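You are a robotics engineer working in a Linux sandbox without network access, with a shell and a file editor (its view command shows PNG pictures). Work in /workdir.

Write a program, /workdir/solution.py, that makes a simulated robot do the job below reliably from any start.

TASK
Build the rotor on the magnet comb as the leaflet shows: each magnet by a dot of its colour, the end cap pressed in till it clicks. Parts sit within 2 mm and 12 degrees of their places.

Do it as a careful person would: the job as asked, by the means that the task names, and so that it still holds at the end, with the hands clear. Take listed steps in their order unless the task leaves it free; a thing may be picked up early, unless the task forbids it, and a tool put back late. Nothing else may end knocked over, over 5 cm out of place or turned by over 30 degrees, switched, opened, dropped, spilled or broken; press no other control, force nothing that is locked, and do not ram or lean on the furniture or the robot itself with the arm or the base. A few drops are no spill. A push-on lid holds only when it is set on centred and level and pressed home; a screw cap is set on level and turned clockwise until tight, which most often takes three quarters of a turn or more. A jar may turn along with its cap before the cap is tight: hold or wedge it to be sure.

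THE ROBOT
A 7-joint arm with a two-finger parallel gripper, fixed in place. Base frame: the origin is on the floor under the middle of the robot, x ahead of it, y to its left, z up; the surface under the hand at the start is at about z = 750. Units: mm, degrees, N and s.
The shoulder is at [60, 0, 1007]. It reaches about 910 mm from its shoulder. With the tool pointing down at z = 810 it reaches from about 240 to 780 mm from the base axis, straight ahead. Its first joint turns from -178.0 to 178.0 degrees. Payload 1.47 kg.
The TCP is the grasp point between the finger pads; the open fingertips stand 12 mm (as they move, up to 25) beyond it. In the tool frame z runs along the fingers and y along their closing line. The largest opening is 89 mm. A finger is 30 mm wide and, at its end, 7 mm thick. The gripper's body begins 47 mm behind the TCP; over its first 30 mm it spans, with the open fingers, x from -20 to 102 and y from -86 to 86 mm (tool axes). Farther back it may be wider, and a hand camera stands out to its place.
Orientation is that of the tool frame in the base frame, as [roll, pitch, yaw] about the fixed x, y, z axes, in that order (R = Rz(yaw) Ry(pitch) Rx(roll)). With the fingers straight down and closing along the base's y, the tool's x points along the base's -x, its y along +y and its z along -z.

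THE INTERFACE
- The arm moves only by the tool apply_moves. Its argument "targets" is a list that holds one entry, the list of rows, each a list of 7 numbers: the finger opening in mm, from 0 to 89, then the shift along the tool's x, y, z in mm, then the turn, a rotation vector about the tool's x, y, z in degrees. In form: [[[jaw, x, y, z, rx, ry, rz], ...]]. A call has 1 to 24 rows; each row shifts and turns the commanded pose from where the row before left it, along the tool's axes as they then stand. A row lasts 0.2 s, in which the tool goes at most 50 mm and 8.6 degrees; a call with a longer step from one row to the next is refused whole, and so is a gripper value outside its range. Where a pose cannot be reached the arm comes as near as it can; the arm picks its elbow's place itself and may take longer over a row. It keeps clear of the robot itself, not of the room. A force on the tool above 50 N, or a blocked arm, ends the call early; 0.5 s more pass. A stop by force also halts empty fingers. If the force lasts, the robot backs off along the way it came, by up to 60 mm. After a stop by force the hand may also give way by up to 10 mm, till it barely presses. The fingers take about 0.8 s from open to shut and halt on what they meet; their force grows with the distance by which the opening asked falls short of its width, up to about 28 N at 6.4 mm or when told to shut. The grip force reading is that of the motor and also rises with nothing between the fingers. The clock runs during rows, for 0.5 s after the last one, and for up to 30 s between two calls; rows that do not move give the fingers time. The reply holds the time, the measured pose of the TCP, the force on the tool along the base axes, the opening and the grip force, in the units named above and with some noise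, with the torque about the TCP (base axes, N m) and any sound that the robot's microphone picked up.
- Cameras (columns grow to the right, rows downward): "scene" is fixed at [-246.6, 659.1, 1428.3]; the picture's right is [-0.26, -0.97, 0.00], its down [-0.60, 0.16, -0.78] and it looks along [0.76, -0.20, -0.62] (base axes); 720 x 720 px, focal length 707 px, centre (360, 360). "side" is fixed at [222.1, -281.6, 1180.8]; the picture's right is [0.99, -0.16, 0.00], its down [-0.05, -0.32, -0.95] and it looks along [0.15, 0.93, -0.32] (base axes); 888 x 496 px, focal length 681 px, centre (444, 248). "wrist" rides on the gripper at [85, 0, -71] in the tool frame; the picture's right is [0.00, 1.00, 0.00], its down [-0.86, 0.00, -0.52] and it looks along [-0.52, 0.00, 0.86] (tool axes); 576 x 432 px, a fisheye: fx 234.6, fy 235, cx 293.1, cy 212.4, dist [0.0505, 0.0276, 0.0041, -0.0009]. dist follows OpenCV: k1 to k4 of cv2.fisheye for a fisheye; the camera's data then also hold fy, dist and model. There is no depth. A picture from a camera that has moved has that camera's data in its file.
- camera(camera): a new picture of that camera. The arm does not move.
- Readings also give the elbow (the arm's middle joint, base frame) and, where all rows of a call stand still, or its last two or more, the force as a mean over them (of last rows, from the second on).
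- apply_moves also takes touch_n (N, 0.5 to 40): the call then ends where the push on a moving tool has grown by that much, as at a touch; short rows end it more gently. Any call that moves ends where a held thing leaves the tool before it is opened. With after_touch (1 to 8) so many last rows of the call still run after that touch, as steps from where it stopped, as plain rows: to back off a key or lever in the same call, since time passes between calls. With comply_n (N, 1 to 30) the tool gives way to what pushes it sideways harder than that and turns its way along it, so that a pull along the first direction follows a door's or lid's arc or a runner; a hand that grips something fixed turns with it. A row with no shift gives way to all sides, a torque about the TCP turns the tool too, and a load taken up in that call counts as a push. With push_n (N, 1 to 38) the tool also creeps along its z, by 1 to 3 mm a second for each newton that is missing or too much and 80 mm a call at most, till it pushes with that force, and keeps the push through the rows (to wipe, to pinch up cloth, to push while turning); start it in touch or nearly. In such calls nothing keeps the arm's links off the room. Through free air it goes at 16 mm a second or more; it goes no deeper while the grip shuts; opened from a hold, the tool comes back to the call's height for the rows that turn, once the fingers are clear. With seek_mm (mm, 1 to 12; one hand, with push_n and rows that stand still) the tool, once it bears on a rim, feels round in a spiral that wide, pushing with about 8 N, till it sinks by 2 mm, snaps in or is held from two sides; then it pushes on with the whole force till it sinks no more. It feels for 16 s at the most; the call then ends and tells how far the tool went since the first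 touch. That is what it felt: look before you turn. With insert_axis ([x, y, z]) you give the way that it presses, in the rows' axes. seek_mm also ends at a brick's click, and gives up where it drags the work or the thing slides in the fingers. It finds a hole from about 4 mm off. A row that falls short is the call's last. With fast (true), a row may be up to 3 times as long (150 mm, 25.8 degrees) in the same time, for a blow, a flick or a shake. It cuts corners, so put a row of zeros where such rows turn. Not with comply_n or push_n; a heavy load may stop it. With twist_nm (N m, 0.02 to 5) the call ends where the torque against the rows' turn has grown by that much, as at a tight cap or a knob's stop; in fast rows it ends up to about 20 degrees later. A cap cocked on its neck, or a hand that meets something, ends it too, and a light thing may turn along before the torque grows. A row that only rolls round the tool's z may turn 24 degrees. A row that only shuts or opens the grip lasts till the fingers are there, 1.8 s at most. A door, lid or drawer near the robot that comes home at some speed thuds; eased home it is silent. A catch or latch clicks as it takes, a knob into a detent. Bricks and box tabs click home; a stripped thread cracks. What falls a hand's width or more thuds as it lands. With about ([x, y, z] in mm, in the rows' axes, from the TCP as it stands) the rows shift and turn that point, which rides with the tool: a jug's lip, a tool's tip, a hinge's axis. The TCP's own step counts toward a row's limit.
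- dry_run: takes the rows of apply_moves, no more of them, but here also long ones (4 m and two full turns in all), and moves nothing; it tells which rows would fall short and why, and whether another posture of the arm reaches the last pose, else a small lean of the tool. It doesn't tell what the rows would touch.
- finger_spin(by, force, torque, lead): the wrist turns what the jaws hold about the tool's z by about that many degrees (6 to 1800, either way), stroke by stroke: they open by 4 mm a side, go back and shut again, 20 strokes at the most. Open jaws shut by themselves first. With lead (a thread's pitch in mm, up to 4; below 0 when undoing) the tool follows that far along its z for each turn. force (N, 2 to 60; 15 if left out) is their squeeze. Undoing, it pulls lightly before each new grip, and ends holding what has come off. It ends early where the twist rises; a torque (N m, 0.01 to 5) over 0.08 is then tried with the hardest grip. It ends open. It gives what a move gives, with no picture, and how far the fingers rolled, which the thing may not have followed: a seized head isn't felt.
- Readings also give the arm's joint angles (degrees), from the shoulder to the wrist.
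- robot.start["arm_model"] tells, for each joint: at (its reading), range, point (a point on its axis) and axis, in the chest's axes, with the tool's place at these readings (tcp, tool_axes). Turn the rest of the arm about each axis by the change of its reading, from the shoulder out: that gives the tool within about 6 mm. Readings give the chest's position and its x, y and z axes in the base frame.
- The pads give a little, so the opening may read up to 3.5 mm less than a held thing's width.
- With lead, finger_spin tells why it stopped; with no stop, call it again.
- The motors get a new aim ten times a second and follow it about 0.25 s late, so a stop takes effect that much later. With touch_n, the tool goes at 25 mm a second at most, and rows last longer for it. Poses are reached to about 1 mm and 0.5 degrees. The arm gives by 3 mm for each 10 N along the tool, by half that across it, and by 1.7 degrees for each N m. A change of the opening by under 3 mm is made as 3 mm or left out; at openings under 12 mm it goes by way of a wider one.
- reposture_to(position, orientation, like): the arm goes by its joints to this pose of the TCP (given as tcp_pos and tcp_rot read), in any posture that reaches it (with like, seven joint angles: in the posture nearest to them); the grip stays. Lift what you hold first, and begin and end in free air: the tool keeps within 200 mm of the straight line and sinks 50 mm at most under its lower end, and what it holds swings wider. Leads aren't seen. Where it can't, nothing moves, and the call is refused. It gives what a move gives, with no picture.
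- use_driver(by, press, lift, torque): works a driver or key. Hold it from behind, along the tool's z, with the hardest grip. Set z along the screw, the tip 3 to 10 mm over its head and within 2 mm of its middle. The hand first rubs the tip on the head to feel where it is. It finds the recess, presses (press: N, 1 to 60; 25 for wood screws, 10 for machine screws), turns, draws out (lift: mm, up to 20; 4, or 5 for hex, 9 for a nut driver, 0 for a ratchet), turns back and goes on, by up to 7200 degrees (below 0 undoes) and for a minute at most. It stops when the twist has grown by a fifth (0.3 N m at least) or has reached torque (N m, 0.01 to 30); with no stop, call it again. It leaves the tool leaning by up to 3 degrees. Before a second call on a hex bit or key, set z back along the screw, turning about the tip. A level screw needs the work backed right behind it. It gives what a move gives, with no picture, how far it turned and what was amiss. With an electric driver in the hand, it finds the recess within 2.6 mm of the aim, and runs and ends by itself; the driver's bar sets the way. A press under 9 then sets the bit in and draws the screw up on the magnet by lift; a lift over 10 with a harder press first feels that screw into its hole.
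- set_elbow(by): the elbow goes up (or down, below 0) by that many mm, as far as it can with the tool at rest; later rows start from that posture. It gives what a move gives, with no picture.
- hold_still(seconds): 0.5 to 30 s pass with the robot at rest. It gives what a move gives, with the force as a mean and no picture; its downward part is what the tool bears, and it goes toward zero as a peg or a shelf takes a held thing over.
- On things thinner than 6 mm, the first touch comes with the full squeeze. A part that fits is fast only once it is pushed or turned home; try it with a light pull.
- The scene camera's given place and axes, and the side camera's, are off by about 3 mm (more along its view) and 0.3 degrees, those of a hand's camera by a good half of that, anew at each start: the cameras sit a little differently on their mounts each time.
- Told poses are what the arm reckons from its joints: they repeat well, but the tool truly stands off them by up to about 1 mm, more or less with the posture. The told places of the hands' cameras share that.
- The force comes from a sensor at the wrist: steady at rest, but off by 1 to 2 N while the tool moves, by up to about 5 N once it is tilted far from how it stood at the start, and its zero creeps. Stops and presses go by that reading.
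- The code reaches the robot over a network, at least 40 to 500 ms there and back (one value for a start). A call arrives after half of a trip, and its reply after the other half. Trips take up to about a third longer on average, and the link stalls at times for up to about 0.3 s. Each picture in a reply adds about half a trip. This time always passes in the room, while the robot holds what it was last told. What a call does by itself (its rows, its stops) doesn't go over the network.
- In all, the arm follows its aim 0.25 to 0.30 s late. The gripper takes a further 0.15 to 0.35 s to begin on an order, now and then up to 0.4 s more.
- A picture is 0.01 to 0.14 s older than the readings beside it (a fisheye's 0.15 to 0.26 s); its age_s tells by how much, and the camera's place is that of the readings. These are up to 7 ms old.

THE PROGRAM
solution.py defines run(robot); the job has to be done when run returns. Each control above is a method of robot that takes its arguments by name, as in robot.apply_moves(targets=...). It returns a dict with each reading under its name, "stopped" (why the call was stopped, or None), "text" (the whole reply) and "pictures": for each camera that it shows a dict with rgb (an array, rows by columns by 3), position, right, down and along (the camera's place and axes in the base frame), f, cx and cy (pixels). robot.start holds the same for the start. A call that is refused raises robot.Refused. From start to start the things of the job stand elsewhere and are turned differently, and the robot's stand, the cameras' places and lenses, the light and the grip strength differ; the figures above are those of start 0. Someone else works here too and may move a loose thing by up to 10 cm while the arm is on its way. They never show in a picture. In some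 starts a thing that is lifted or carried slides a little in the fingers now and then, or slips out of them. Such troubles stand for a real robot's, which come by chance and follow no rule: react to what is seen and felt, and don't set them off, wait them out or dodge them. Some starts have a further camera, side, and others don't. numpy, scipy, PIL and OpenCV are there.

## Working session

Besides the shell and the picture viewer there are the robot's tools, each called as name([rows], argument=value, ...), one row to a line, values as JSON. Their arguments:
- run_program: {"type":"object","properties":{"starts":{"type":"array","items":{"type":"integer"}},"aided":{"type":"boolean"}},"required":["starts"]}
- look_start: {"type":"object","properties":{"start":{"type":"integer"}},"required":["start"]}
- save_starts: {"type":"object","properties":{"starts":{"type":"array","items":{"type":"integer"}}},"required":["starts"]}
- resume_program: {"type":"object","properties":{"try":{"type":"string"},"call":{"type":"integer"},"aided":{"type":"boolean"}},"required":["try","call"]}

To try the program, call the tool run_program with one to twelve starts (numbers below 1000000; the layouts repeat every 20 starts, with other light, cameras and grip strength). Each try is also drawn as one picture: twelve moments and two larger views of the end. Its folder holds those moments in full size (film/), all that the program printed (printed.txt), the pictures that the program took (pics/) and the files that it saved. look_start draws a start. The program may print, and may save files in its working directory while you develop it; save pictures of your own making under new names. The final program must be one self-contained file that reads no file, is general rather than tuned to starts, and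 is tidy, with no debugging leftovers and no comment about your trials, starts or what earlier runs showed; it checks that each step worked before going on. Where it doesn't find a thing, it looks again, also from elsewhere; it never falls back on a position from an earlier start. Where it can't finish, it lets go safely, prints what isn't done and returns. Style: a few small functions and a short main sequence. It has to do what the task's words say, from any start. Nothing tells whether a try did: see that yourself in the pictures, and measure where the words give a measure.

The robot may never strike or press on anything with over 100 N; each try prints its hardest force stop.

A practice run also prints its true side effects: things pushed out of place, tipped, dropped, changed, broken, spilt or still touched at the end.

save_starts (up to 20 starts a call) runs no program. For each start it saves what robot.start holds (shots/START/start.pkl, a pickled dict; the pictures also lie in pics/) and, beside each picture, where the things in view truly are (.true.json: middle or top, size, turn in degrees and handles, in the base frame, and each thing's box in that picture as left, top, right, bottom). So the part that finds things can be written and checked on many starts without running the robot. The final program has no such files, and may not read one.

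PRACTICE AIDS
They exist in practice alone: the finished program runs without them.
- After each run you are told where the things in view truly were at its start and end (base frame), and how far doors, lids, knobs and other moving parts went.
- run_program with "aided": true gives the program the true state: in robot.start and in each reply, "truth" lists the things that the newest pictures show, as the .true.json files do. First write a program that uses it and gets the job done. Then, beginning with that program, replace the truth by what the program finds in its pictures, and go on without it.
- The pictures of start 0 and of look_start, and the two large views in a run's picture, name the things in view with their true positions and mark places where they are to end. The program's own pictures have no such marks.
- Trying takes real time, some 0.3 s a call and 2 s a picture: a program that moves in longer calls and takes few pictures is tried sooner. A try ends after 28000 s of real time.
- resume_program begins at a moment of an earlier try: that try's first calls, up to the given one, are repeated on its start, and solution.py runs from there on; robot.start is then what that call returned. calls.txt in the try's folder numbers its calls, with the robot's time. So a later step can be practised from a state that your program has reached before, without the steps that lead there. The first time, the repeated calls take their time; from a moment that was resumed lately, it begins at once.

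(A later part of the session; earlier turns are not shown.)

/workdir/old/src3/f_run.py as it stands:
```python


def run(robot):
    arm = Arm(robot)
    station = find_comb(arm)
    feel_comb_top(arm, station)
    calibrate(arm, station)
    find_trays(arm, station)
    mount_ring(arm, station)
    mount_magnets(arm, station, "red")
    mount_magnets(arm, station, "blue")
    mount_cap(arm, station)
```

```bash
cd /workdir; ls; cat mk.sh; wc -l src/*; cat src/a_vision.py
```

```text
__pycache__
ba1.py
ba2.py
cl.py
d3.npy
ds.pkl
ds.py
dv.py
ed.py
ev.pkl
ev.py
ev2.py
fv.py
hooks
lf.py
lib.py
mk.sh
nt.sh
old
pics
runs
shots
sl.py
solution.py
src
st.py
start0
t1.py
t2.py
t3.py
t4.py
t5.py
v
xb.py
# usage: sh mk.sh [hook] ["settings"]
cd /workdir; python3 - "${1:-none}" "${2:-}" <<'P'
import glob,sys
s=''.join(open(f).read() for f in sorted(glob.glob('src/[a-y]_*.py')))
s+=open('src/z_dev.py').read().replace('#HOOK\n',sys.argv[2]+'\n'+open(f'hooks/{sys.argv[1]}.py').read())
open('solution.py','w').write(s)
P
python3 -m py_compile solution.py
  396 src/a_vision.py
  177 src/b_arm.py
  139 src/c_station.py
  192 src/d_parts.py
  236 src/e_magnets.py
   36 src/f_run.py
   51 src/z_dev.py
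 1227 total
"""Builds the rotor on the magnet comb: ring, red magnets, blue magnets, end cap."""
import contextlib
import itertools

import cv2
import numpy as np
from scipy.optimize import least_squares
from scipy.spatial.transform import Rotation

# Sizes in mm; heights count from the bench top.
BENCH = 750.0
COMB_TOP, DOT_CIRCLE, SLOT_CIRCLE, SLOTS = 55.5, 16.8, 24.3, 14
RIM, BORE, RING_HEIGHT, RING_SEAT = 29.0, 27.2, 38.0, 24.0
FLANGE, HUB, CAP_HEIGHT, CAP_SEAT = 11.0, 10.0, 23.0, 57.0
MAGNET, MAGNET_TOP = np.array([8.0, 4.0, 32.0]), 38.0
SOCKETS = np.array([[u, -22.0] for u in (-42, -14, 14, 42)] + [[u, 22.0] for u in (-28, 0, 28)])
LABEL = np.array([0.0, -35.0])
FINGERTIP, FINGER_HALF, CAMERA_OUT = 25.0, 15.0, 85.0
SHOULDER = np.array([60.0, 0.0])
STEPS = {"ring": "the ring", "red": "the red magnets", "blue": "the blue magnets", "cap": "the end cap"}


class Unfinished(Exception):
    """A step could not be done."""


# ---------------------------------------------------------------- geometry

def heading(angle):
    angle = np.radians(angle)
    return np.stack([np.cos(angle), np.sin(angle)], -1)


def bearing(vector):
    return np.degrees(np.arctan2(vector[..., 1], vector[..., 0]))


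def distance(one, other):
    """As seen from above."""
    return np.linalg.norm(one[..., :2] - other[..., :2], axis=-1)


def wrap(angle, period=360.0):
    return (angle + period / 2) % period - period / 2


def turned(points, angle):
    return np.asarray(points) @ np.array([heading(angle), heading(angle + 90)])


def at(xy, z):
    xy = np.asarray(xy, float)
    return np.concatenate([xy, np.broadcast_to(z, xy.shape[:-1])[..., None]], -1)


def grid(half, step):
    line = np.arange(-round(half / step), round(half / step) + 1) * step
    return np.stack(np.meshgrid(line, line), -1)


def lattice(low, high, pitch):
    lines = [np.linspace(a, b, int(np.ceil((b - a) / pitch)) + 1) for a, b in zip(low, high)]
    return np.stack(np.meshgrid(*lines), -1).reshape(-1, len(low))


def climb(score, start, steps, rounds=4, span=3):
    """Coarse-to-fine grid search; score takes an array of candidates."""
    best, steps = np.array(start, float), np.array(steps, float)
    offsets = np.stack(np.meshgrid(*[np.arange(-span, span + 1)] * len(best)), -1).reshape(-1, len(best))
    for _ in range(rounds):
        candidates = best + offsets * steps
        scores = score(candidates)
        best, steps = candidates[np.argmax(scores)], steps / 2.5
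    return best, scores.max()


# ---------------------------------------------------------------- pictures

class View:
    """A picture with its camera; mount is the camera's error (shift and turn in its own axes)."""

    def __init__(self, picture, mount=np.zeros(6)):
        self.picture = picture
        self.rgb = picture["rgb"].astype(np.float32)
        self.on_hand = picture.get("model") == "fisheye"
        axes = np.array([picture["right"], picture["down"], picture["along"]]).T
        self.position = picture["position"] + axes @ mount[:3]
        self.axes = axes @ Rotation.from_rotvec(mount[3:], degrees=True).as_matrix()

    def project(self, points):
        lens = self.picture
        x, y, z = np.moveaxis((points - self.position) @ self.axes, -1, 0)
        if self.on_hand:
            radius = np.hypot(x, y) + 1e-9
            angle = np.arctan2(radius, z)
            scale = angle * np.polyval([*lens["dist"][::-1], 1], np.minimum(angle, 1.5) ** 2) / radius
        else:
            scale = 1 / np.maximum(z, 1e-3)
        return np.stack([lens["cx"] + lens["f"] * x * scale,
                         lens["cy"] + lens.get("fy", lens["f"]) * y * scale], -1)

    def colours(self, points):
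        pixels = self.project(points).astype(np.float32)
        flat = np.resize(pixels, (pixels.size // 2048 + 1, 1024, 2))
        values = cv2.remap(self.rgb, flat, None, cv2.INTER_LINEAR)
        return values.reshape(-1, 3)[:pixels.size // 2].reshape(*pixels.shape[:-1], 3)

    def shows(self, points):
        """Which points lie in the picture, and ahead of the fingers."""
        column, row = np.moveaxis(self.project(points), -1, 0)
        rows, columns = self.rgb.shape[:2]
        inside = (column > 1) & (column < columns - 2) & (row > 1) & (row < rows - 2)
        if self.on_hand:
            across, below = column - self.picture["cx"], row - self.picture["cy"]
            inside &= (np.hypot(across, below) < 280) & (below < 30)
        return inside


def brightness(rgb):
    return rgb.mean(-1)


def tint(rgb, colour):
    """How red or how blue, whatever the brightness."""
    red, green, blue = np.moveaxis(rgb, -1, 0)
    lead = red - np.maximum(2 * green - blue, blue) if colour == "red" else blue - np.maximum(red, (red + green) / 2)
    return lead / (rgb.max(-1) + 40)


def correlate(image, kernel):
    return cv2.filter2D(image.astype(np.float32), -1, (kernel / np.abs(kernel).sum()).astype(np.float32))


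def annulus(inner, outer, step):
    radius = np.linalg.norm(grid(outer, step), axis=-1)
    return ((radius >= inner) & (radius <= outer)).astype(float)


def peak(scores, places):
    index = np.unravel_index(np.argmax(scores), scores.shape)
    return scores[index], places[index], index


def peaks(scores, places, least, spacing):
    """The indices of the best few places that lie apart."""
    found = []
    while len(found) < 4 and scores.max() > least:
        _, place, index = peak(scores, places)
        note("peak", _)
        scores = scores * (distance(places, place) > spacing)
        found.append(index)
    return found


# ---------------------------------------------------------------- the comb

def dot_places(centre, first_red):
    """The dots in their order; the even ones are red."""
    return centre + DOT_CIRCLE * heading(first_red + np.arange(SLOTS) * 360 / SLOTS)


def spot_comb(view, around, half, bench, step=1.5, anywhere=False):
    """Finds the circle of alternating dots on white: score, centre and the bearing of a red dot."""
    places = around + grid(half, step)
    points = at(places, bench + COMB_TOP)
    rgb = view.colours(points)
    light = cv2.GaussianBlur(rgb.max(-1), (0, 0), 6 / step) + 40
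    warmth = (rgb[..., 0] - rgb[..., 2]) / light
    white = np.clip(correlate(rgb.min(-1) / light, annulus(0, DOT_CIRCLE - 6, step)) / 0.3 - 1.3, 0, 1)
    band = annulus(DOT_CIRCLE - 2, DOT_CIRCLE + 2, step)
    angle = np.radians(bearing(grid(DOT_CIRCLE + 2, step)))
    waves = [correlate(warmth, band * np.cos(n * angle)) + 1j * correlate(warmth, band * np.sin(n * angle))
             for n in (7, 5, 9)]
    scores = (abs(waves[0]) - abs(waves[1]) - abs(waves[2])) * white
    score, centre, index = peak(scores * (anywhere | view.shows(points)), places)
    return score, centre, np.degrees(np.angle(waves[0][index])) / 7


def dot_pixels(view, centre, first_red, bench):
    """The pixels of the dots' middles."""
    patch = grid(3.6, 0.2)[annulus(0, 3.6, 0.2) > 0]
    dots = dot_places(centre, first_red)
    for _ in range(8):
        white = view.colours(at(dots[:, None] + patch, bench + COMB_TOP)).min(-1)
        low, high = np.percentile(white, [15, 85], axis=1, keepdims=True)
        weight = np.clip(((high - white) / (high - low + 1) - 0.2) / 0.6, 1e-6, 1)
        dots = dots + weight @ patch / weight.sum(1, keepdims=True)
    return view.project(at(dots, bench + COMB_TOP))


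def slots_filled(view, centre, bearings, colour, bench):
    tops = centre + SLOT_CIRCLE * heading(bearings[:, None] + np.linspace(-5, 5, 5))
    return tint(view.colours(at(tops, bench + COMB_TOP)).mean(1), colour) > 0.2


def round_the_comb(view, centre, radius, height):
    """The colours along a circle round the comb's axis."""
    return view.colours(at(centre + radius * heading(np.arange(0, 360, 5)), height))


def ring_is_seated(view, centre, bench):
    """Seen from above, the ring's dark rim stands against the bright plate all round."""
    rim, plate = (brightness(round_the_comb(view, centre, radius, bench + RING_SEAT + RING_HEIGHT)) for radius in (27.5, 31.5))
    return np.mean(rim < 0.6 * plate) > 0.9


def cap_is_on(view, centre, bench):
    rgb = round_the_comb(view, centre, RIM - 3, bench + CAP_SEAT + FLANGE)
    return np.mean(rgb[:, :2].min(-1) - rgb[:, 2] > 0.2 * rgb[:, 0] + 5) > 0.8


# ---------------------------------------------------------------- the trays

def spot_tray(view, colour, around, half, bench, step):
    """Finds the pattern of seven magnet tops: score, centre and the bearing of its rows."""
    places = around + grid(half + 50, step)
    points = at(places, bench + MAGNET_TOP)
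    image = tint(view.colours(points), colour).astype(np.float32)
    blobs = cv2.GaussianBlur(image, (0, 0), 2.5 / step) - cv2.GaussianBlur(image, (0, 0), 6 / step)
    blobs = np.sqrt(np.maximum(cv2.dilate(blobs, np.ones((2, 2))), 0)) * view.shows(points)
    found = []
    for angle in range(0, 360, 3):
        shifts = np.round(turned(SOCKETS, angle) / step).astype(int)
        tops = np.array([np.roll(blobs, -shift[::-1], (0, 1)) for shift in shifts])
        found.append((*peak(tops.mean(0) + tops.min(0), places)[:2], angle))
    return max(found, key=lambda tray: tray[0])


def magnet_tops(view, colour, places, angle, height):
    """How well a magnet's top face stands out at each of the places."""
    patch = grid(7, 0.5).reshape(-1, 2)
    beyond = (abs(patch) - MAGNET[:2] / 2).max(-1)
    face, frame = np.clip(0.5 - beyond, 0, 1), np.clip(0.5 + beyond, 0, 1) * (beyond < 2.5)
    used = face + frame > 0
    rgb = view.colours(at(places[..., None, :] + turned(patch[used], angle), height))
    return tint(rgb, colour) @ (face / face.sum() - frame / frame.sum())[used]


def fit_tray(view, colour, centre, angle, bench):
    """Gives the pattern's centre, the bearing of its rows and how well each magnet shows."""
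    def tops(pose):
        return magnet_tops(view, colour, pose[:2] + turned(SOCKETS, pose[2]), pose[2], bench + MAGNET_TOP)

    def score(poses):
        return np.array([tops(pose).mean() for pose in poses])

    pose, _ = climb(score, [*centre, angle], [1.5, 1.5, 1.5], rounds=5, span=2)
    return pose[:2], pose[2], tops(pose)


# ---------------------------------------------------------------- magnets out of place

def spot_lying(views, colour, places, allowed, bench):
    """Rough poses where two coloured ends have bright metal between them; places lie 1 mm apart."""
    def along(image, shift):
        return np.roll(image, np.round(shift).astype(int)[::-1], (0, 1))

    points, angles = at(places, bench + 8), np.arange(0, 180, 6)
    scores = np.zeros((len(angles), *places.shape[:2]), np.float32)
    for view, free, weight in zip(views, allowed, (1.0, 0.8, 0.8)):
        rgb = cv2.GaussianBlur(view.colours(points), (0, 0), 0.7)
        band = tint(rgb, colour) * free * view.shows(points)
        metal = np.minimum(rgb.min(-1) / 255 - 0.2, 0.45 - 2 * np.maximum(band, 0))
        for layer, way in zip(scores, heading(angles)):
            for half in (14, 12, 10):
                body = np.min([along(metal, way * part * (half - 5)) for part in (-1, -0.5, 0, 0.5, 1)], 0)
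                parts = np.array([along(band, way * half), along(band, -way * half), body])
                np.maximum(layer, weight * (0.8 * parts.min(0) + 0.2 * parts.mean(0)), out=layer)
    return [np.array([*places[index], bench + 11, angles[scores.argmax(0)[index]], 0])
            for index in peaks(scores.max(0), places, 0.18, 12)]


def face_points(poses, patch):
    """Points of a magnet's middle plane; a pose is its middle, its bearing and its slope."""
    axes = Rotation.from_euler("ZY", poses[..., 3:], degrees=True).as_matrix()
    return poses[..., None, :3] + patch @ np.swapaxes(axes[..., :2], -1, -2)


def fit_lying(views, colour, pose):
    """Fits a lying magnet to several views: its pose and how well it shows."""
    patch = lattice((-19.5, -7.5), (19.5, 7.5), 1.5)
    ridge = np.cos(patch[:, 1] * np.pi / 8.25)
    ends = np.exp(-((abs(patch[:, 0]) - 14) / 2.5) ** 2) * (1 + ridge)
    ends = ends / ends.sum() - 1 / len(patch)
    body = (ridge - ridge.mean()) * (abs(patch[:, 0]) < 11)

    def score(poses):
        seen = np.array([view.colours(face_points(poses, patch)) for view in views])
        return (tint(seen, colour) @ ends + seen.min(-1) / 255 @ body / abs(body).sum()).mean(0)

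    return climb(score, pose, [1.2, 1.2, 5, 4, 16], rounds=4, span=2)


def spot_standing(views, colour, places, allowed, bench):
    """Lone coloured tops that all views put at the same place above the ground; places lie 1 mm apart."""
    def blobs(view, height):
        points = at(places, height)
        image = cv2.GaussianBlur((tint(view.colours(points), colour) * view.shows(points)).astype(np.float32), (0, 0), 1.2)
        return image - np.maximum(cv2.dilate(image, annulus(7.5, 8.5, 1.0).astype(np.uint8)), 0)

    heights = bench + np.arange(26.0, 53, 3)
    seen = np.array([[blobs(view, height) for height in heights] for view in views])
    scores = (seen.min(0) + seen.mean(0)) / 2 * allowed
    return [at(places[index], heights[scores.argmax(0)[index]]) for index in peaks(scores.max(0), places, 0.1, 10)]


def fit_standing(views, colour, top):
    """Fits a standing magnet's top band to several views: its pose and how well it shows."""
    def score(poses):
        return np.array([np.mean([magnet_tops(view, colour, pose[:2], pose[3], pose[2]) for view in views])
                         for pose in poses])

    angle = max(range(0, 180, 15), key=lambda angle: score(np.array([[*top, angle]]))[0])
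    (x, y, band, angle), shown = climb(score, [*top, angle], [0.7, 0.7, 1.5, 6], rounds=3, span=2)
    return np.array([x, y, band + 3 - MAGNET[2] / 2, angle + 90, 90]), shown


# ---------------------------------------------------------------- ring and cap

def bench_likeness(view, rgb, around, bench):
    """1 where a colour has the bench top's hue and about its brightness."""
    points = at(around + grid(200, 8), bench)
    samples = view.colours(points)[view.shows(points)]
    green = samples[samples[:, 1] > samples[:, 0] + 8]
    typical = np.median(green if len(green) else samples, axis=0)
    greenness = lambda c: (c[..., 1] - c[..., 0]) / (brightness(c) + 15)
    light = brightness(rgb) / brightness(typical)
    return np.clip(greenness(rgb) / greenness(typical) * 2.5, 0, 1) * np.clip((light - 0.3) / 0.25, 0, 1), light


def spot_ring(view, places, allowed, bench, step):
    """Finds a dark upright tube that stands free on the bench: score and centre."""
    middle = places.mean((0, 1))
    wall, clear, seen = [], [], allowed
    for height in (2, 16, 30, RING_HEIGHT):
        points = at(places, bench + height)
        green, light = bench_likeness(view, view.colours(points), middle, bench)
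        wall.append(correlate(np.clip((0.5 - light) / 0.2, 0, 1), annulus(RIM - 3, RIM - 0.5, step)))
        clear.append(correlate(green, annulus(RIM + 4, RIM + 9, step)))
        seen = seen & (correlate(view.shows(points), annulus(0, RIM, step)) > 0.9)
    return peak(np.min(wall[:3], 0) * np.minimum(clear[0] + clear[-1], 1) * seen, places)[:2]


def goldness(rgb):
    """1 for gold, also where its glare is white."""
    red, green, blue = np.moveaxis(rgb, -1, 0)
    yellow = (np.minimum(red, green) - blue) / (red + 30)
    return np.clip(np.maximum((yellow - 0.1) / 0.2, (red - 235) / 15), 0, 1)


def spot_cap(view, places, allowed, bench, step):
    """Finds a golden wheel that lies free on the bench: score and centre."""
    points = at(places, bench + FLANGE)
    rgb = view.colours(points)
    gold, green = goldness(rgb), bench_likeness(view, rgb, places.mean((0, 1)), bench)[0]
    rim = correlate(gold, annulus(RIM - 6, RIM - 1, step)) - correlate(gold, annulus(RIM + 3, RIM + 7, step))
    free = np.minimum(correlate(green, annulus(RIM + 5, RIM + 12, step)) * 2, 1)
    seen = allowed & (correlate(view.shows(points), annulus(0, RIM, step)) > 0.9)
    return peak(rim * free * seen, places)[:2]


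def outline(view, centres, bottom, top, margin):
    """Points round the silhouette of upright cylinders, margin outside it."""
    outward = heading(np.arange(0, 360, 5))
    rims = centres[:, None] + (RIM + margin) * outward
    facing = ((view.position[:2] - centres[0] - RIM * outward) * outward).sum(-1) > 0
    return at(rims, np.where(facing, bottom, top))


def fit_round(view, centre, bottom, top, inside):
    """Fits an upright cylinder's outline; inside tells its colours from others. Gives centre and contrast."""
    def contrast(centres, reach):
        return np.mean([np.sign(margin) * -inside(view.colours(outline(view, centres, bottom, top, margin))).mean(1)
                        for margin in (-reach, -reach / 2, reach / 2, reach)], 0) * 2

    centre, _ = climb(lambda centres: contrast(centres, 4.0), centre, [2.0, 2.0], rounds=1, span=8)
    return climb(lambda centres: contrast(centres, 1.2), centre, [0.8, 0.8])


def fit_ring(view, centre, bench):
    def inside(rgb):
        return np.clip((0.8 - brightness(rgb) / light) / 0.5, 0, 1)

    light = np.median(brightness(view.colours(at(centre + (RIM + 12) * heading(np.arange(0, 360, 5)), bench))))
    return fit_round(view, centre, bench, bench + RING_HEIGHT, inside)


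def fit_cap(view, centre, bench):
    return fit_round(view, centre, bench + FLANGE - 4, bench + FLANGE, goldness)


def spoke_bearing(view, centre, bench):
    angles = np.arange(0, 360, 3)
    places = centre + np.array([15.0, 17.0, 19.0])[:, None, None] * heading(angles)
    gold = goldness(view.colours(at(places, bench + FLANGE - 1))).mean(0)
    return np.degrees(np.angle(gold @ np.exp(6j * np.radians(angles)))) / 6
```

```bash
cd /workdir; cat src/b_arm.py src/c_station.py
```

```text
# ---------------------------------------------------------------- the arm

def attitude(yaw, lean=0.0):
    """Fingers down, the hand camera looking toward the bearing yaw; lean raises the camera."""
    return Rotation.from_euler("ZY", [yaw, 180 + lean], degrees=True)


def within_reach(position, yaw, lean):
    flange = position + attitude(yaw, lean).apply([0, 0, -247])
    return np.hypot(np.linalg.norm(flange[:2] - SHOULDER) - 76, flange[2] - 1007) < 640


def hand_points(jaw):
    """Points that fill the fingers, their links, the gripper's body, the camera and the wrist, in the tool frame."""
    finger, link = jaw / 2 + 8, jaw / 2 + 25
    return np.concatenate([lattice((-15, -finger, -12), (15, finger, 22), 35),
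                           lattice((-18, -link, -40), (18, link, -12), 35),
                           lattice((-20, -link - 17, -77), (20, link + 17, -40), 35),
                           lattice((45, -18, -85), (102, 18, -47), 35),
                           lattice((-45, -55, -290), (45, 55, -90), 50)])


class Arm:
    """Moves the tool to poses in the base frame. The yaw is counted on past a full turn."""

    def __init__(self, robot):
        self.robot, self.mount = robot, np.zeros(6)
        self.reading = robot.start
        self.position, self.rotation = self.measured()
        self.yaw, self.lean = bearing(-self.rotation.as_matrix()[:, 0]), 0.0
        self.yaw += 360 * round((self.roll(self.position, self.yaw) - self.reading["joint angles"][6]) / 360)
        self.jaw, self.clicked = min(self.reading["opening"], 89.0), False

    def measured(self):
        return np.array(self.reading["tcp_pos"]), Rotation.from_euler("xyz", self.reading["tcp_rot"], degrees=True)

    def force(self):
        return np.array(self.reading.get("mean force", self.reading["wrist_force"]))

    @staticmethod
    def roll(position, yaw):
        """About where the last joint stands at this pose."""
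        return bearing(position[:2] - SHOULDER) - yaw - 180

    def nearest_yaw(self, position, yaw, period=360):
        """Of the yaws that do the same, the nearest that the last joint allows."""
        yaws = wrap(yaw, period) + period * np.arange(-720 // period, 720 // period)
        return min(yaws, key=lambda y: abs(y - self.yaw) + 100 * max(abs(self.roll(position, y)) - 150, 0))

    def rows(self, position, yaw, lean, step):
        count = int(max(np.linalg.norm(position - self.position) / step,
                        np.hypot(yaw - self.yaw, lean - self.lean) / 7.5)) + 1
        shift, rotation, rows = (position - self.position) / count, self.rotation, []
        for part in np.arange(1, count + 1) / count:
            following = attitude(self.yaw + part * (yaw - self.yaw), self.lean + part * (lean - self.lean))
            turn = (rotation.inv() * following).as_rotvec(degrees=True)
            rows.append([self.jaw, *rotation.inv().apply(shift), *turn])
            rotation = following
        return rows

    def send(self, rows, **options):
        for first in range(0, len(rows), 24):
            targets = [[[float(value) for value in row] for row in rows[first:first + 24]]]
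            self.reading = self.robot.apply_moves(targets=targets, **options)
            self.clicked |= any(sound in str(self.reading.get("heard")) for sound in ("snap", "click"))
            if self.reading["stopped"]:
                return False
        return True

    def move(self, position, yaw=None, lean=None, jaw=None, step=45.0, **options):
        """One straight move; tells whether it ran to its end."""
        yaw, lean = self.yaw if yaw is None else yaw, self.lean if lean is None else lean
        self.jaw = self.jaw if jaw is None else jaw
        done = self.send(self.rows(position, yaw, lean, step) + [[self.jaw, 0, 0, 0, 0, 0, 0]], **options)
        reached, rotation = self.measured()
        # Half of a small miss is taken to last, the rest to be scatter.
        trust = 0.5 if done and np.linalg.norm(reached - position) < 2 else 1.0
        self.position = position + trust * (reached - position)
        miss = (attitude(yaw, lean).inv() * rotation).as_rotvec()
        self.rotation = attitude(yaw, lean) * Rotation.from_rotvec(trust * miss)
        if np.linalg.norm(miss) > 0.01:
            facing = bearing(rotation.as_matrix()[:, 1]) - 90
            yaw += wrap(facing - yaw)
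            lean = wrap((attitude(yaw).inv() * rotation).as_rotvec(degrees=True)[1])
        self.yaw, self.lean = yaw, lean
        return done

    def go(self, position, yaw=None, lean=None, jaw=None, step=45.0):
        """A move through free air that has to arrive."""
        yaw, lean = self.yaw if yaw is None else yaw, self.lean if lean is None else lean
        for attempt in range(4):
            done = self.move(position, yaw, lean, jaw, step)
            if done and np.linalg.norm(self.position - position) < 2 and np.hypot(self.yaw - yaw, self.lean - lean) < 2:
                return
            if "force" in str(self.reading["stopped"]) or np.linalg.norm(self.force()) > 10:
                break
            if attempt == 1:
                self.straighten()
                self.move(at(position[:2], self.position[2]), yaw, lean)
        raise Unfinished(f"the hand does not get to {np.round(position)}")

    def straighten(self):
        """Rises, and brings the elbow back over the line from the shoulder to the hand."""
        self.move(at(self.position[:2], max(self.position[2], BENCH + 200)))
        self.move(self.position, lean=0.0)
        like = [bearing(self.position[:2] - SHOULDER), 0, 0, 130, 0, 50, self.roll(self.position, self.yaw)]
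        try:
            self.reading = self.robot.reposture_to(position=self.reading["tcp_pos"], orientation=self.reading["tcp_rot"],
                                                   like=[float(angle) for angle in like])
        except self.robot.Refused:
            return
        note("straight", np.round(like), self.reading["joint angles"])
        self.position, self.rotation = self.measured()

    def rise(self, height, step=45.0):
        if self.position[2] < height - 2:
            self.go(at(self.position[:2], height), step=step)

    def feel(self, position, force, step=2.0):
        """Moves gently till it touches something; tells whether it got there untouched."""
        return self.move(position, step=step, touch_n=force)

    def descend(self, position):
        """Goes down to a place, the last part gently; tells whether it got there untouched."""
        self.go(position + [0, 0, 45])
        return self.feel(position, 5, step=5)

    def work_down(self, position, enough, force):
        """Feels its way down, a little aside where it catches; tells whether it got below the height enough."""
        for shift in [np.zeros(2), *[size * heading(angle) for size in (0.9, 1.8) for angle in range(0, 360, 60)]]:
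            self.move(at(position[:2] + shift, self.position[2]))
            self.feel(position + [*shift, 0], force, step=2.5)
            note("lowered", shift, self.position[2] - enough)
            if self.position[2] < enough:
                return True
            self.move(self.position + [0, 0, 3])
        return False

    def lift(self, height):
        """Lifts what is gripped, gently at first; lets go if it does not come."""
        if not self.feel(self.position + [0, 0, 8], 8) and "force" in self.reading["stopped"]:
            note("STUCK", self.reading["opening"], self.force())
            self.set_jaw(min(self.reading["opening"] + 4, 89.0))
            self.rise(self.position[2] + 30, step=5)
            self.set_jaw(0.0)
        self.rise(height, step=20)

    def set_jaw(self, opening):
        self.jaw = opening
        self.send([[opening, 0, 0, 0, 0, 0, 0]] * 2)
        return self.reading["opening"]

    def grip(self):
        """Shuts the fingers in small steps, so that they strike nothing hard."""
        self.jaw = 0.0
        steps = np.arange(self.reading["opening"] - 4, 3, -4)[:9]
        self.send([[opening, 0, 0, 0, 0, 0, 0] for opening in (*steps, 0, 0)])

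    def holds(self, width):
        return abs(self.reading["opening"] - width) < min(width / 2, 3.0)

    def holds_something(self):
        return self.jaw == 0 and self.reading["opening"] > 2

    def look(self, camera="wrist"):
        picture = self.robot.camera(camera=camera)["pictures"][camera]
        return View(picture, self.mount) if camera == "wrist" else View(picture)

    def look_down_on(self, place, height, yaw, jaw=None):
        """A picture with the hand camera plumb over the place, or as near to that as the arm reaches."""
        position = at(place + CAMERA_OUT * heading(yaw), height)
        while not within_reach(position, yaw, 0.0):
            position[:2] -= 10 * heading(bearing(position[:2] - SHOULDER))
        self.go(position, self.nearest_yaw(position, yaw), 0.0, jaw)
        return self.look()


# ---------------------------------------------------------------- the work place

class Station:
    """What is known of the work place. Its own axes: along the trays' rows, and away from the robot."""

    def __init__(self, centre, first_red):
        self.bench, self.centre, self.first_red = BENCH, centre, first_red
        self.angle = bearing(centre - SHOULDER) - 90
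        self.trays, self.loose, self.emptied, self.mounted = {}, {}, set(), set()
        self.strays, self.last_pick = [], centre

    def local(self, places):
        return turned(places - self.centre, -self.angle)

    def place(self, local):
        return self.centre + turned(local, self.angle)

    @property
    def travel(self):
        return self.bench + 118

    def sockets(self, colour):
        centre, angle = self.trays[colour]
        return centre + turned(SOCKETS, angle)

    def slot_bearings(self, colour):
        return self.first_red + np.arange(colour == "blue", SLOTS, 2) * 360 / SLOTS

    def obstacles(self, points, but=None):
        """For each fixture and loose part: how far the points lie beside it, and its top."""
        blocks = [((0, 0), (60, 60), 0, 12), ((0, 0), (0, 0), 33, RING_SEAT), ((0, 0), (0, 0), RIM, 62),
                  ((-625, 0), (300, 600), 0, 115), ((605, 0), (300, 600), 0, 30)]
        for colour, (centre, _) in self.trays.items():
            blocks += [(self.local(centre), (75, 45), 0, 6)]
            blocks += [(socket, (7.3, 5.3), 0, 17.5 if colour in self.emptied else MAGNET_TOP)
                       for socket in self.local(self.sockets(colour))]
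        blocks += [(self.local(centre), (0, 0), RIM, RING_HEIGHT if name == "ring" else CAP_HEIGHT)
                   for name, centre in self.loose.items() if name != but]
        blocks += [(self.local(point[:2]), (0, 0), 4.5, point[2] + 3 - self.bench)
                   for pose in self.strays for point in face_points(pose, lattice((-12, 0), (12, 0), 6))]
        middles, halves, radii, tops = (np.array(column, float) for column in zip(*blocks))
        beyond = abs(self.local(points[..., None, :2]) - middles) - halves
        gaps = np.linalg.norm(np.maximum(beyond, 0), axis=-1) + np.minimum(beyond.max(-1), 0) - radii
        return gaps, self.bench + tops

    def ground(self, points, margin):
        """The highest surface within the margin of each point."""
        gaps, tops = self.obstacles(points)
        return np.where(gaps < margin, tops, self.bench).max(-1)

    def clearance(self, points, but=None):
        """The least distance of the points from the fixtures, the parts and the leaflet."""
        gaps, tops = self.obstacles(points, but)
        leaflet = (90 + 0.67 * (points[:, 2] - self.bench) - self.local(points[:, :2])[:, 1]) * 0.83
        return min(np.maximum(gaps, points[:, 2:] - tops).min(), leaflet.min())


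def find_comb(arm):
    """Gives the comb's rough place, from the fixed cameras or else from the hand's, and a look from above."""
    views = [View(picture) for picture in arm.robot.start["pictures"].values()]
    for facing in (0, 45, -45, 90, -90):
        guesses = sorted((spot_comb(view, np.array([300.0, 0.0]), 750, BENCH) for view in views), key=lambda g: -g[0])
        for score, centre, _ in guesses:
            if score > 0.07 and 280 < np.linalg.norm(centre - SHOULDER) < 760:
                view = arm.look_down_on(centre, BENCH + 260, bearing(centre - SHOULDER) - 180)
                score, centre, first_red = spot_comb(view, centre, 120, BENCH, 1.0)
                if score > 0.09:
                    return Station(centre, first_red)
        views = [arm.look_down_on(SHOULDER + 520 * heading(facing), BENCH + 280, facing - 180), arm.look("scene")]
    raise Unfinished("the comb is not found")


def feel_comb_top(arm, station):
    """Touches the comb's top with shut fingers, which gives the bench's height."""
    top = station.bench + COMB_TOP + FINGERTIP
    arm.go(at(station.centre, top + 20), jaw=0.0)
    arm.set_jaw(0.0)
    if arm.feel(at(station.centre, top - 15), 3):
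        raise Unfinished("the comb's top is not felt")
    arm.move(arm.position - [0, 0, 1.5])
    station.bench = arm.reading["tcp_pos"][2] - FINGERTIP - COMB_TOP
    arm.rise(top + 20)


def calibrate(arm, station):
    """Looks at the dots from all round, and fits the comb's place and the hand camera's mounting to them."""
    pictures, pixels = [], []
    for turn, ahead, height in ((0, 0, 100), (0, 70, 100), (90, 0, 100), (90, 70, 130), (180, 0, 100),
                                (180, 70, 100), (-90, 70, 130), (-90, 0, 100)):
        outward = bearing(station.centre - SHOULDER)
        yaw = outward - 225 + turn
        ahead *= -0.4 if abs(wrap(yaw - outward)) < 90 else 1
        arm.go(at(station.centre + ahead * heading(yaw), station.bench + height), yaw, jaw=89.0)
        view = arm.look()
        score, centre, first_red = spot_comb(view, station.centre, 30, station.bench, 0.5, True)
        if score > 0.09:
            first_red = station.first_red + wrap(first_red - station.first_red, 720 / SLOTS)
            pictures.append(view.picture)
            pixels.append(dot_pixels(view, centre, first_red, station.bench))
    if len(pictures) < 5:
        raise Unfinished("the comb's dots are not seen well enough")

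    def misses(x):
        dots = at(dot_places(x[:2], x[2]), station.bench + COMB_TOP)
        seen = [View(picture, x[3:]).project(dots) - found for picture, found in zip(pictures, pixels)]
        return np.concatenate([np.ravel(seen), x[3:6] * 0.2, x[6:] * 2])

    fit = least_squares(misses, [*station.centre, station.first_red, *np.zeros(6)], loss="soft_l1", f_scale=0.5)
    station.centre, station.first_red, arm.mount = fit.x[:2], fit.x[2], fit.x[3:]
    note("cal", np.std(fit.fun).round(2), len(pictures))


def look_at_tray(arm, station, centre, angle):
    """A close look from over the front row, where no top covers the label."""
    return arm.look_down_on(centre + turned([25, -25], angle), station.travel, angle - 180)


def measure_tray(arm, station, colour, centre, angle):
    view = look_at_tray(arm, station, centre, angle)
    _, centre, angle = spot_tray(view, colour, centre, 60, station.bench, 1.0)
    centre, angle, shown = fit_tray(view, colour, centre, angle, station.bench)
    note("tray", centre, angle, shown.round(2))
    if np.sum(shown > 0.12) >= 6:
        station.trays[colour] = centre, angle


def find_trays(arm, station):
    for viewpoint in ((0, -60), (-150, -100), (150, -100), (0, 0)):
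        view = arm.look_down_on(station.place(viewpoint), station.bench + 260, station.angle - 90)
        for colour in ("red", "blue"):
            score, centre, angle = spot_tray(view, colour, station.centre, 320, station.bench, 2.0)
            if score > 0.4 and colour not in station.trays:
                measure_tray(arm, station, colour, centre, angle)
        if len(station.trays) == 2:
            station.angle = bearing(sum(heading(angle) for _, angle in station.trays.values()))
            return
    raise Unfinished("the magnet trays are not found")
```

```bash
cd /workdir; cat src/d_parts.py src/f_run.py src/z_dev.py
```

```text
# ---------------------------------------------------------------- handling

def choose_grasp(arm, station, name, position, jaw, yaws):
    """The yaw and lean at which the hand keeps clearest of everything else."""
    def merit(grasp):
        yaw, lean = grasp
        room = station.clearance(position + attitude(yaw, lean).apply(hand_points(jaw)), but=name)
        return min(room, 25) - abs(lean) - abs(arm.roll(position, yaw)) / 60 - 1000 * (not within_reach(position, yaw, lean))

    yaws = [yaw for yaw in yaws if abs(arm.roll(position, yaw)) < 160]
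    return max(((yaw, lean) for yaw in yaws for lean in (0, 5, 10, 15, 20)), key=merit)


def look_at_comb(arm, station, jaw=None):
    arm.rise(station.travel)
    return arm.look_down_on(station.centre, station.travel, arm.yaw, jaw)


def lower_in(arm, base, depth, width, force):
    """Lowers what is held past the comb's top; tells whether it went in.

    base is where the TCP would be if the thing's foot stood on the bench."""
    return arm.work_down(base + [0, 0, depth], base[2] + COMB_TOP - 7, force) and arm.holds(width)


def note_loose_parts(arm, station):
    view = survey(arm, station, (0, 15))
    for name in {"ring", "cap"} - station.mounted:
        score, centre = spot_part(view, station, name)
        if score > 0.25:
            station.loose[name] = centre


def free_places(station):
    """Places on the bench in front of the comb, those between the trays first."""
    return station.place(sorted(lattice((-120, -180), (120, -90), 15), key=lambda local: np.hypot(*local + [0, 125])))


def set_down(arm, station, place=None, yaw=None):
    """Sets what is held on the bench, at the freest place unless one is given, and lets go."""
    if place is None:
        note_loose_parts(arm, station)
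        place = max(free_places(station), key=lambda p: min(station.clearance(at(p[None], station.bench)), 60))
    arm.go(at(place, station.travel), yaw, 0.0)
    arm.feel(at(place, station.bench + 15), 3, step=2.5)
    station.last_pick = place
    arm.set_jaw(min(arm.reading["opening"] + 16, 89.0))
    arm.rise(station.travel)


# ---------------------------------------------------------------- ring and cap

def survey(arm, station, viewpoint, jaw=None):
    arm.rise(station.travel)
    return arm.look_down_on(station.place(viewpoint), station.bench + 260, station.angle - 90, jaw)


def spot_part(view, station, name):
    places = station.centre + grid(440, 2.0)
    local = station.local(places)
    allowed = (abs(local[..., 0]) < 370) & (local[..., 1] > -260) & (local[..., 1] < 160)
    allowed &= np.linalg.norm(local, axis=-1) > 50
    return (spot_ring if name == "ring" else spot_cap)(view, places, allowed, station.bench, 2.0)


def find_part(arm, station, name):
    """Looks for the ring or the cap till a look from above confirms it; gives its centre and that look."""
    fit = fit_ring if name == "ring" else fit_cap
    for viewpoint in ((0, 15), (-170, 40), (170, 40), (0, -80)):
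        score, centre = spot_part(survey(arm, station, viewpoint, 89.0), station, name)
        if score < 0.25:
            continue
        view = arm.look_down_on(centre, station.travel + 25, bearing(centre - SHOULDER) - 180)
        centre, contrast = fit(view, centre, station.bench)
        note(name, score, contrast, station.local(centre).round())
        if contrast > 0.35:
            station.loose[name] = centre
            return centre, view
    raise Unfinished(f"the {name} is not found")


def lay_flat(arm, station, name):
    """Grips a part that the fingers have met too high, and sets it on the free bench."""
    arm.move(arm.position + [0, 0, 1])
    arm.grip()
    arm.lift(station.travel)
    note("LAY FLAT", name, arm.reading["opening"])
    if arm.holds_something():
        del station.loose[name]
        set_down(arm, station)


def take_part(arm, station, name):
    """Picks up the ring by its wall or the cap by its hub; gives the part's foot from the TCP and its bearing."""
    fit, width, jaw, height = {"ring": (fit_ring, 2 * RIM, 76.0, 40.0), "cap": (fit_cap, 2 * HUB, 36.0, 38.0)}[name]
    for _ in range(6):
        centre, view = find_part(arm, station, name)
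        spokes = spoke_bearing(view, centre, station.bench)
        yaw, lean = choose_grasp(arm, station, name, at(centre, station.bench + height), jaw, np.arange(-450, 120, 10))
        # The pads take the part at the same place however the tool leans.
        grip = at(centre, station.bench + height - 16) - attitude(yaw, lean).apply([0, 0, 16]) + [0, 0, lean / 5]
        arm.go(at(grip[:2], station.travel), yaw, lean, jaw)
        if not arm.descend(grip):
            lay_flat(arm, station, name)
            continue
        again, contrast = fit(arm.look(), centre, station.bench)
        if contrast < 0.2 or np.linalg.norm(again - centre) > 4:
            note("MOVED", again - centre, contrast)
            continue
        arm.grip()
        if arm.holds(width):
            foot = arm.rotation.inv().apply(at(centre, station.bench) - arm.position)
            arm.lift(station.travel)
            del station.loose[name]
            return foot, spokes - arm.yaw
        arm.set_jaw(jaw)
    raise Unfinished(f"the {name} cannot be taken")


def carry_to_comb(arm, station, foot, yaw):
    """Brings a part over the comb; gives where the TCP would be if the part stood on the bench there."""
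    base = at(station.centre, station.bench) - attitude(yaw, arm.lean).apply(foot)
    arm.go(at(base[:2], station.travel), yaw)
    return base


def mount_ring(arm, station):
    for _ in range(5):
        foot, _ = take_part(arm, station, "ring")
        base = carry_to_comb(arm, station, foot, arm.nearest_yaw(station.centre, station.angle - 90))
        if arm.holds(2 * RIM) and lower_in(arm, base, RING_SEAT - 1, 2 * RIM, 6):
            arm.set_jaw(72.0)
        elif arm.holds(2 * RIM):
            set_down(arm, station)
        if ring_is_seated(look_at_comb(arm, station, 89.0), station.centre, station.bench):
            station.mounted.add("ring")
            return
    raise Unfinished("the ring does not go over the comb")


def press_home(arm):
    """Presses down ever harder, giving way sideways, till the click is heard; then eases off."""
    def push_to(force):
        felt = arm.force()
        shift = arm.rotation.inv().apply([0.15 * felt[0], 0.15 * felt[1], -0.38 * (force - felt[2])])
        arm.send([[arm.jaw, *shift / 2, 0, 0, 0]] * 2 + [[arm.jaw, 0, 0, 0, 0, 0, 0]] * 3)
        note("press", arm.reading["tcp_pos"][2], arm.force().round())

    for _ in range(14):
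        if arm.clicked or arm.force()[2] > 42:
            break
        push_to(min(arm.force()[2] + 9, 45))
    for _ in range(3):
        if arm.force()[2] > 3:
            push_to(0)
    arm.position = arm.measured()[0]


def put_cap_on(arm, station):
    """Sets the cap on the ring with a spoke along the trays' rows, and presses it."""
    foot, spokes = take_part(arm, station, "cap")
    yaws = wrap(station.angle - spokes, 60) + np.arange(-480, 180, 60)
    base = carry_to_comb(arm, station, foot, min(yaws, key=lambda y: abs(arm.roll(station.centre, y))))
    if arm.holds(2 * HUB):
        arm.feel(base + [0, 0, CAP_SEAT - 2], 4)
        note("cap sunk to", arm.position[2] - base[2])
    if arm.holds(2 * HUB):
        press_home(arm)
        arm.set_jaw(40.0)


def press_cap_again(arm, station):
    """Presses on the hub with shut fingertips."""
    top = at(station.centre, station.bench + CAP_SEAT + CAP_HEIGHT + FINGERTIP)
    arm.go(top + [0, 0, 25])
    arm.set_jaw(0.0)
    if not arm.feel(top - [0, 0, 4], 3):
        press_home(arm)


def mount_cap(arm, station):
    arm.clicked = is_on = False
    for _ in range(6):
        (press_cap_again if is_on else put_cap_on)(arm, station)
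        is_on = cap_is_on(look_at_comb(arm, station, 89.0), station.centre, station.bench)
        note("cap on", is_on, arm.clicked)
        if is_on and arm.clicked:
            station.mounted.add("cap")
            return
    raise Unfinished("the cap does not click home")


# ---------------------------------------------------------------- the job

def learn_station(arm):
    station = find_comb(arm)
    feel_comb_top(arm, station)
    calibrate(arm, station)
    find_trays(arm, station)
    return station


def withdraw(arm, station):
    """Sets down what is still held and takes the hand clear."""
    with contextlib.suppress(Unfinished, arm.robot.Refused):
        if station and arm.holds_something():
            arm.rise(station.travel, step=10)
            set_down(arm, station)
    with contextlib.suppress(arm.robot.Refused):
        arm.set_jaw(min(arm.reading["opening"] + 10, 89.0))
        arm.move(at(arm.position[:2], max(arm.position[2], BENCH + 200)), step=15)


def run(robot):
    arm, station = Arm(robot), None
    try:
        station = learn_station(arm)
        mount_ring(arm, station)
        mount_magnets(arm, station, "red")
        mount_magnets(arm, station, "blue")
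        mount_cap(arm, station)
        print("The rotor is built.")
    except (Unfinished, robot.Refused) as trouble:
        missing = [words for name, words in STEPS.items() if not station or name not in station.mounted]
        print(f"Stopped, as {trouble}. Not done: {', '.join(missing)}.")
    withdraw(arm, station)


# ---- practice only
import pickle, traceback, time
_LOG = []
_STATE = {}
np.set_printoptions(suppress=True)
_NOTES = []
def note(*a):
    line = " ".join(str(x) for x in [f"[{len(_LOG)}]", *[np.round(x, 2) if isinstance(x, (float, np.floating, np.ndarray)) else x for x in a]])
    _NOTES.append(line)
    if a[0].isupper(): print(line)
def truth_of(colour, pose):
    T = [t for n, k, q in _LOG[-6:] for t in q.get("truth", []) if colour in t["name"]]
    if not T: return ""
    t = min(T, key=lambda t: np.linalg.norm(np.array(t["centre"]) - pose[:3]))
    return f"TRUE {t['centre']} {t['yaw']} {t['tilt']}"
class _Rec:
    def __init__(s, robot):
        s.r = robot; s.start = robot.start; s.Refused = robot.Refused
    def __getattr__(s, n):
        def f(**k):
            r = getattr(s.r, n)(**k)
            q = dict(r); q["pictures"] = {c: {**p, "rgb": cv2.imencode(".png", p["rgb"])[1]} for c, p in r.get("pictures", {}).items()}
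            q["by"] = [x.name for x in traceback.extract_stack()[:-1] if x.filename == __file__][1:] if "__file__" in globals() else []
            if "arm" in _STATE: q["mount"] = _STATE["arm"].mount
            if "station" in _STATE: q["station"] = __import__("copy").deepcopy(_STATE["station"].__dict__)
            _LOG.append((n, k, q))
            if "heard" in r: note("HEARD", r["heard"])
            if r["stopped"] and "as much as was asked" not in r["stopped"]:
                st = _STATE.get("station"); p = np.array(r["tcp_pos"]); _STATE["arm"].lost_at = p
                note("STOP", r["stopped"][:60], q["by"][2:5], len(k.get("targets", [[]])[0]), st and st.local(p[:2]).round(), p[2].round())
            return r
        return f
def _keep(cls, name):
    init = cls.__init__
    def f(s, *a, **k):
        init(s, *a, **k); _STATE[name] = s
    cls.__init__ = f
_keep(Arm, "arm"); _keep(Station, "station")
#HOOK
_run = run
def run(robot):
    t = time.time()
    try:
        _run(_Rec(robot))
    except Exception:
        print(traceback.format_exc())
    pickle.dump(_LOG, open("log.pkl", "wb"))
    open("notes.txt", "w").write("\n".join(_NOTES) + "\n")
    print("real", round(time.time() - t))
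```

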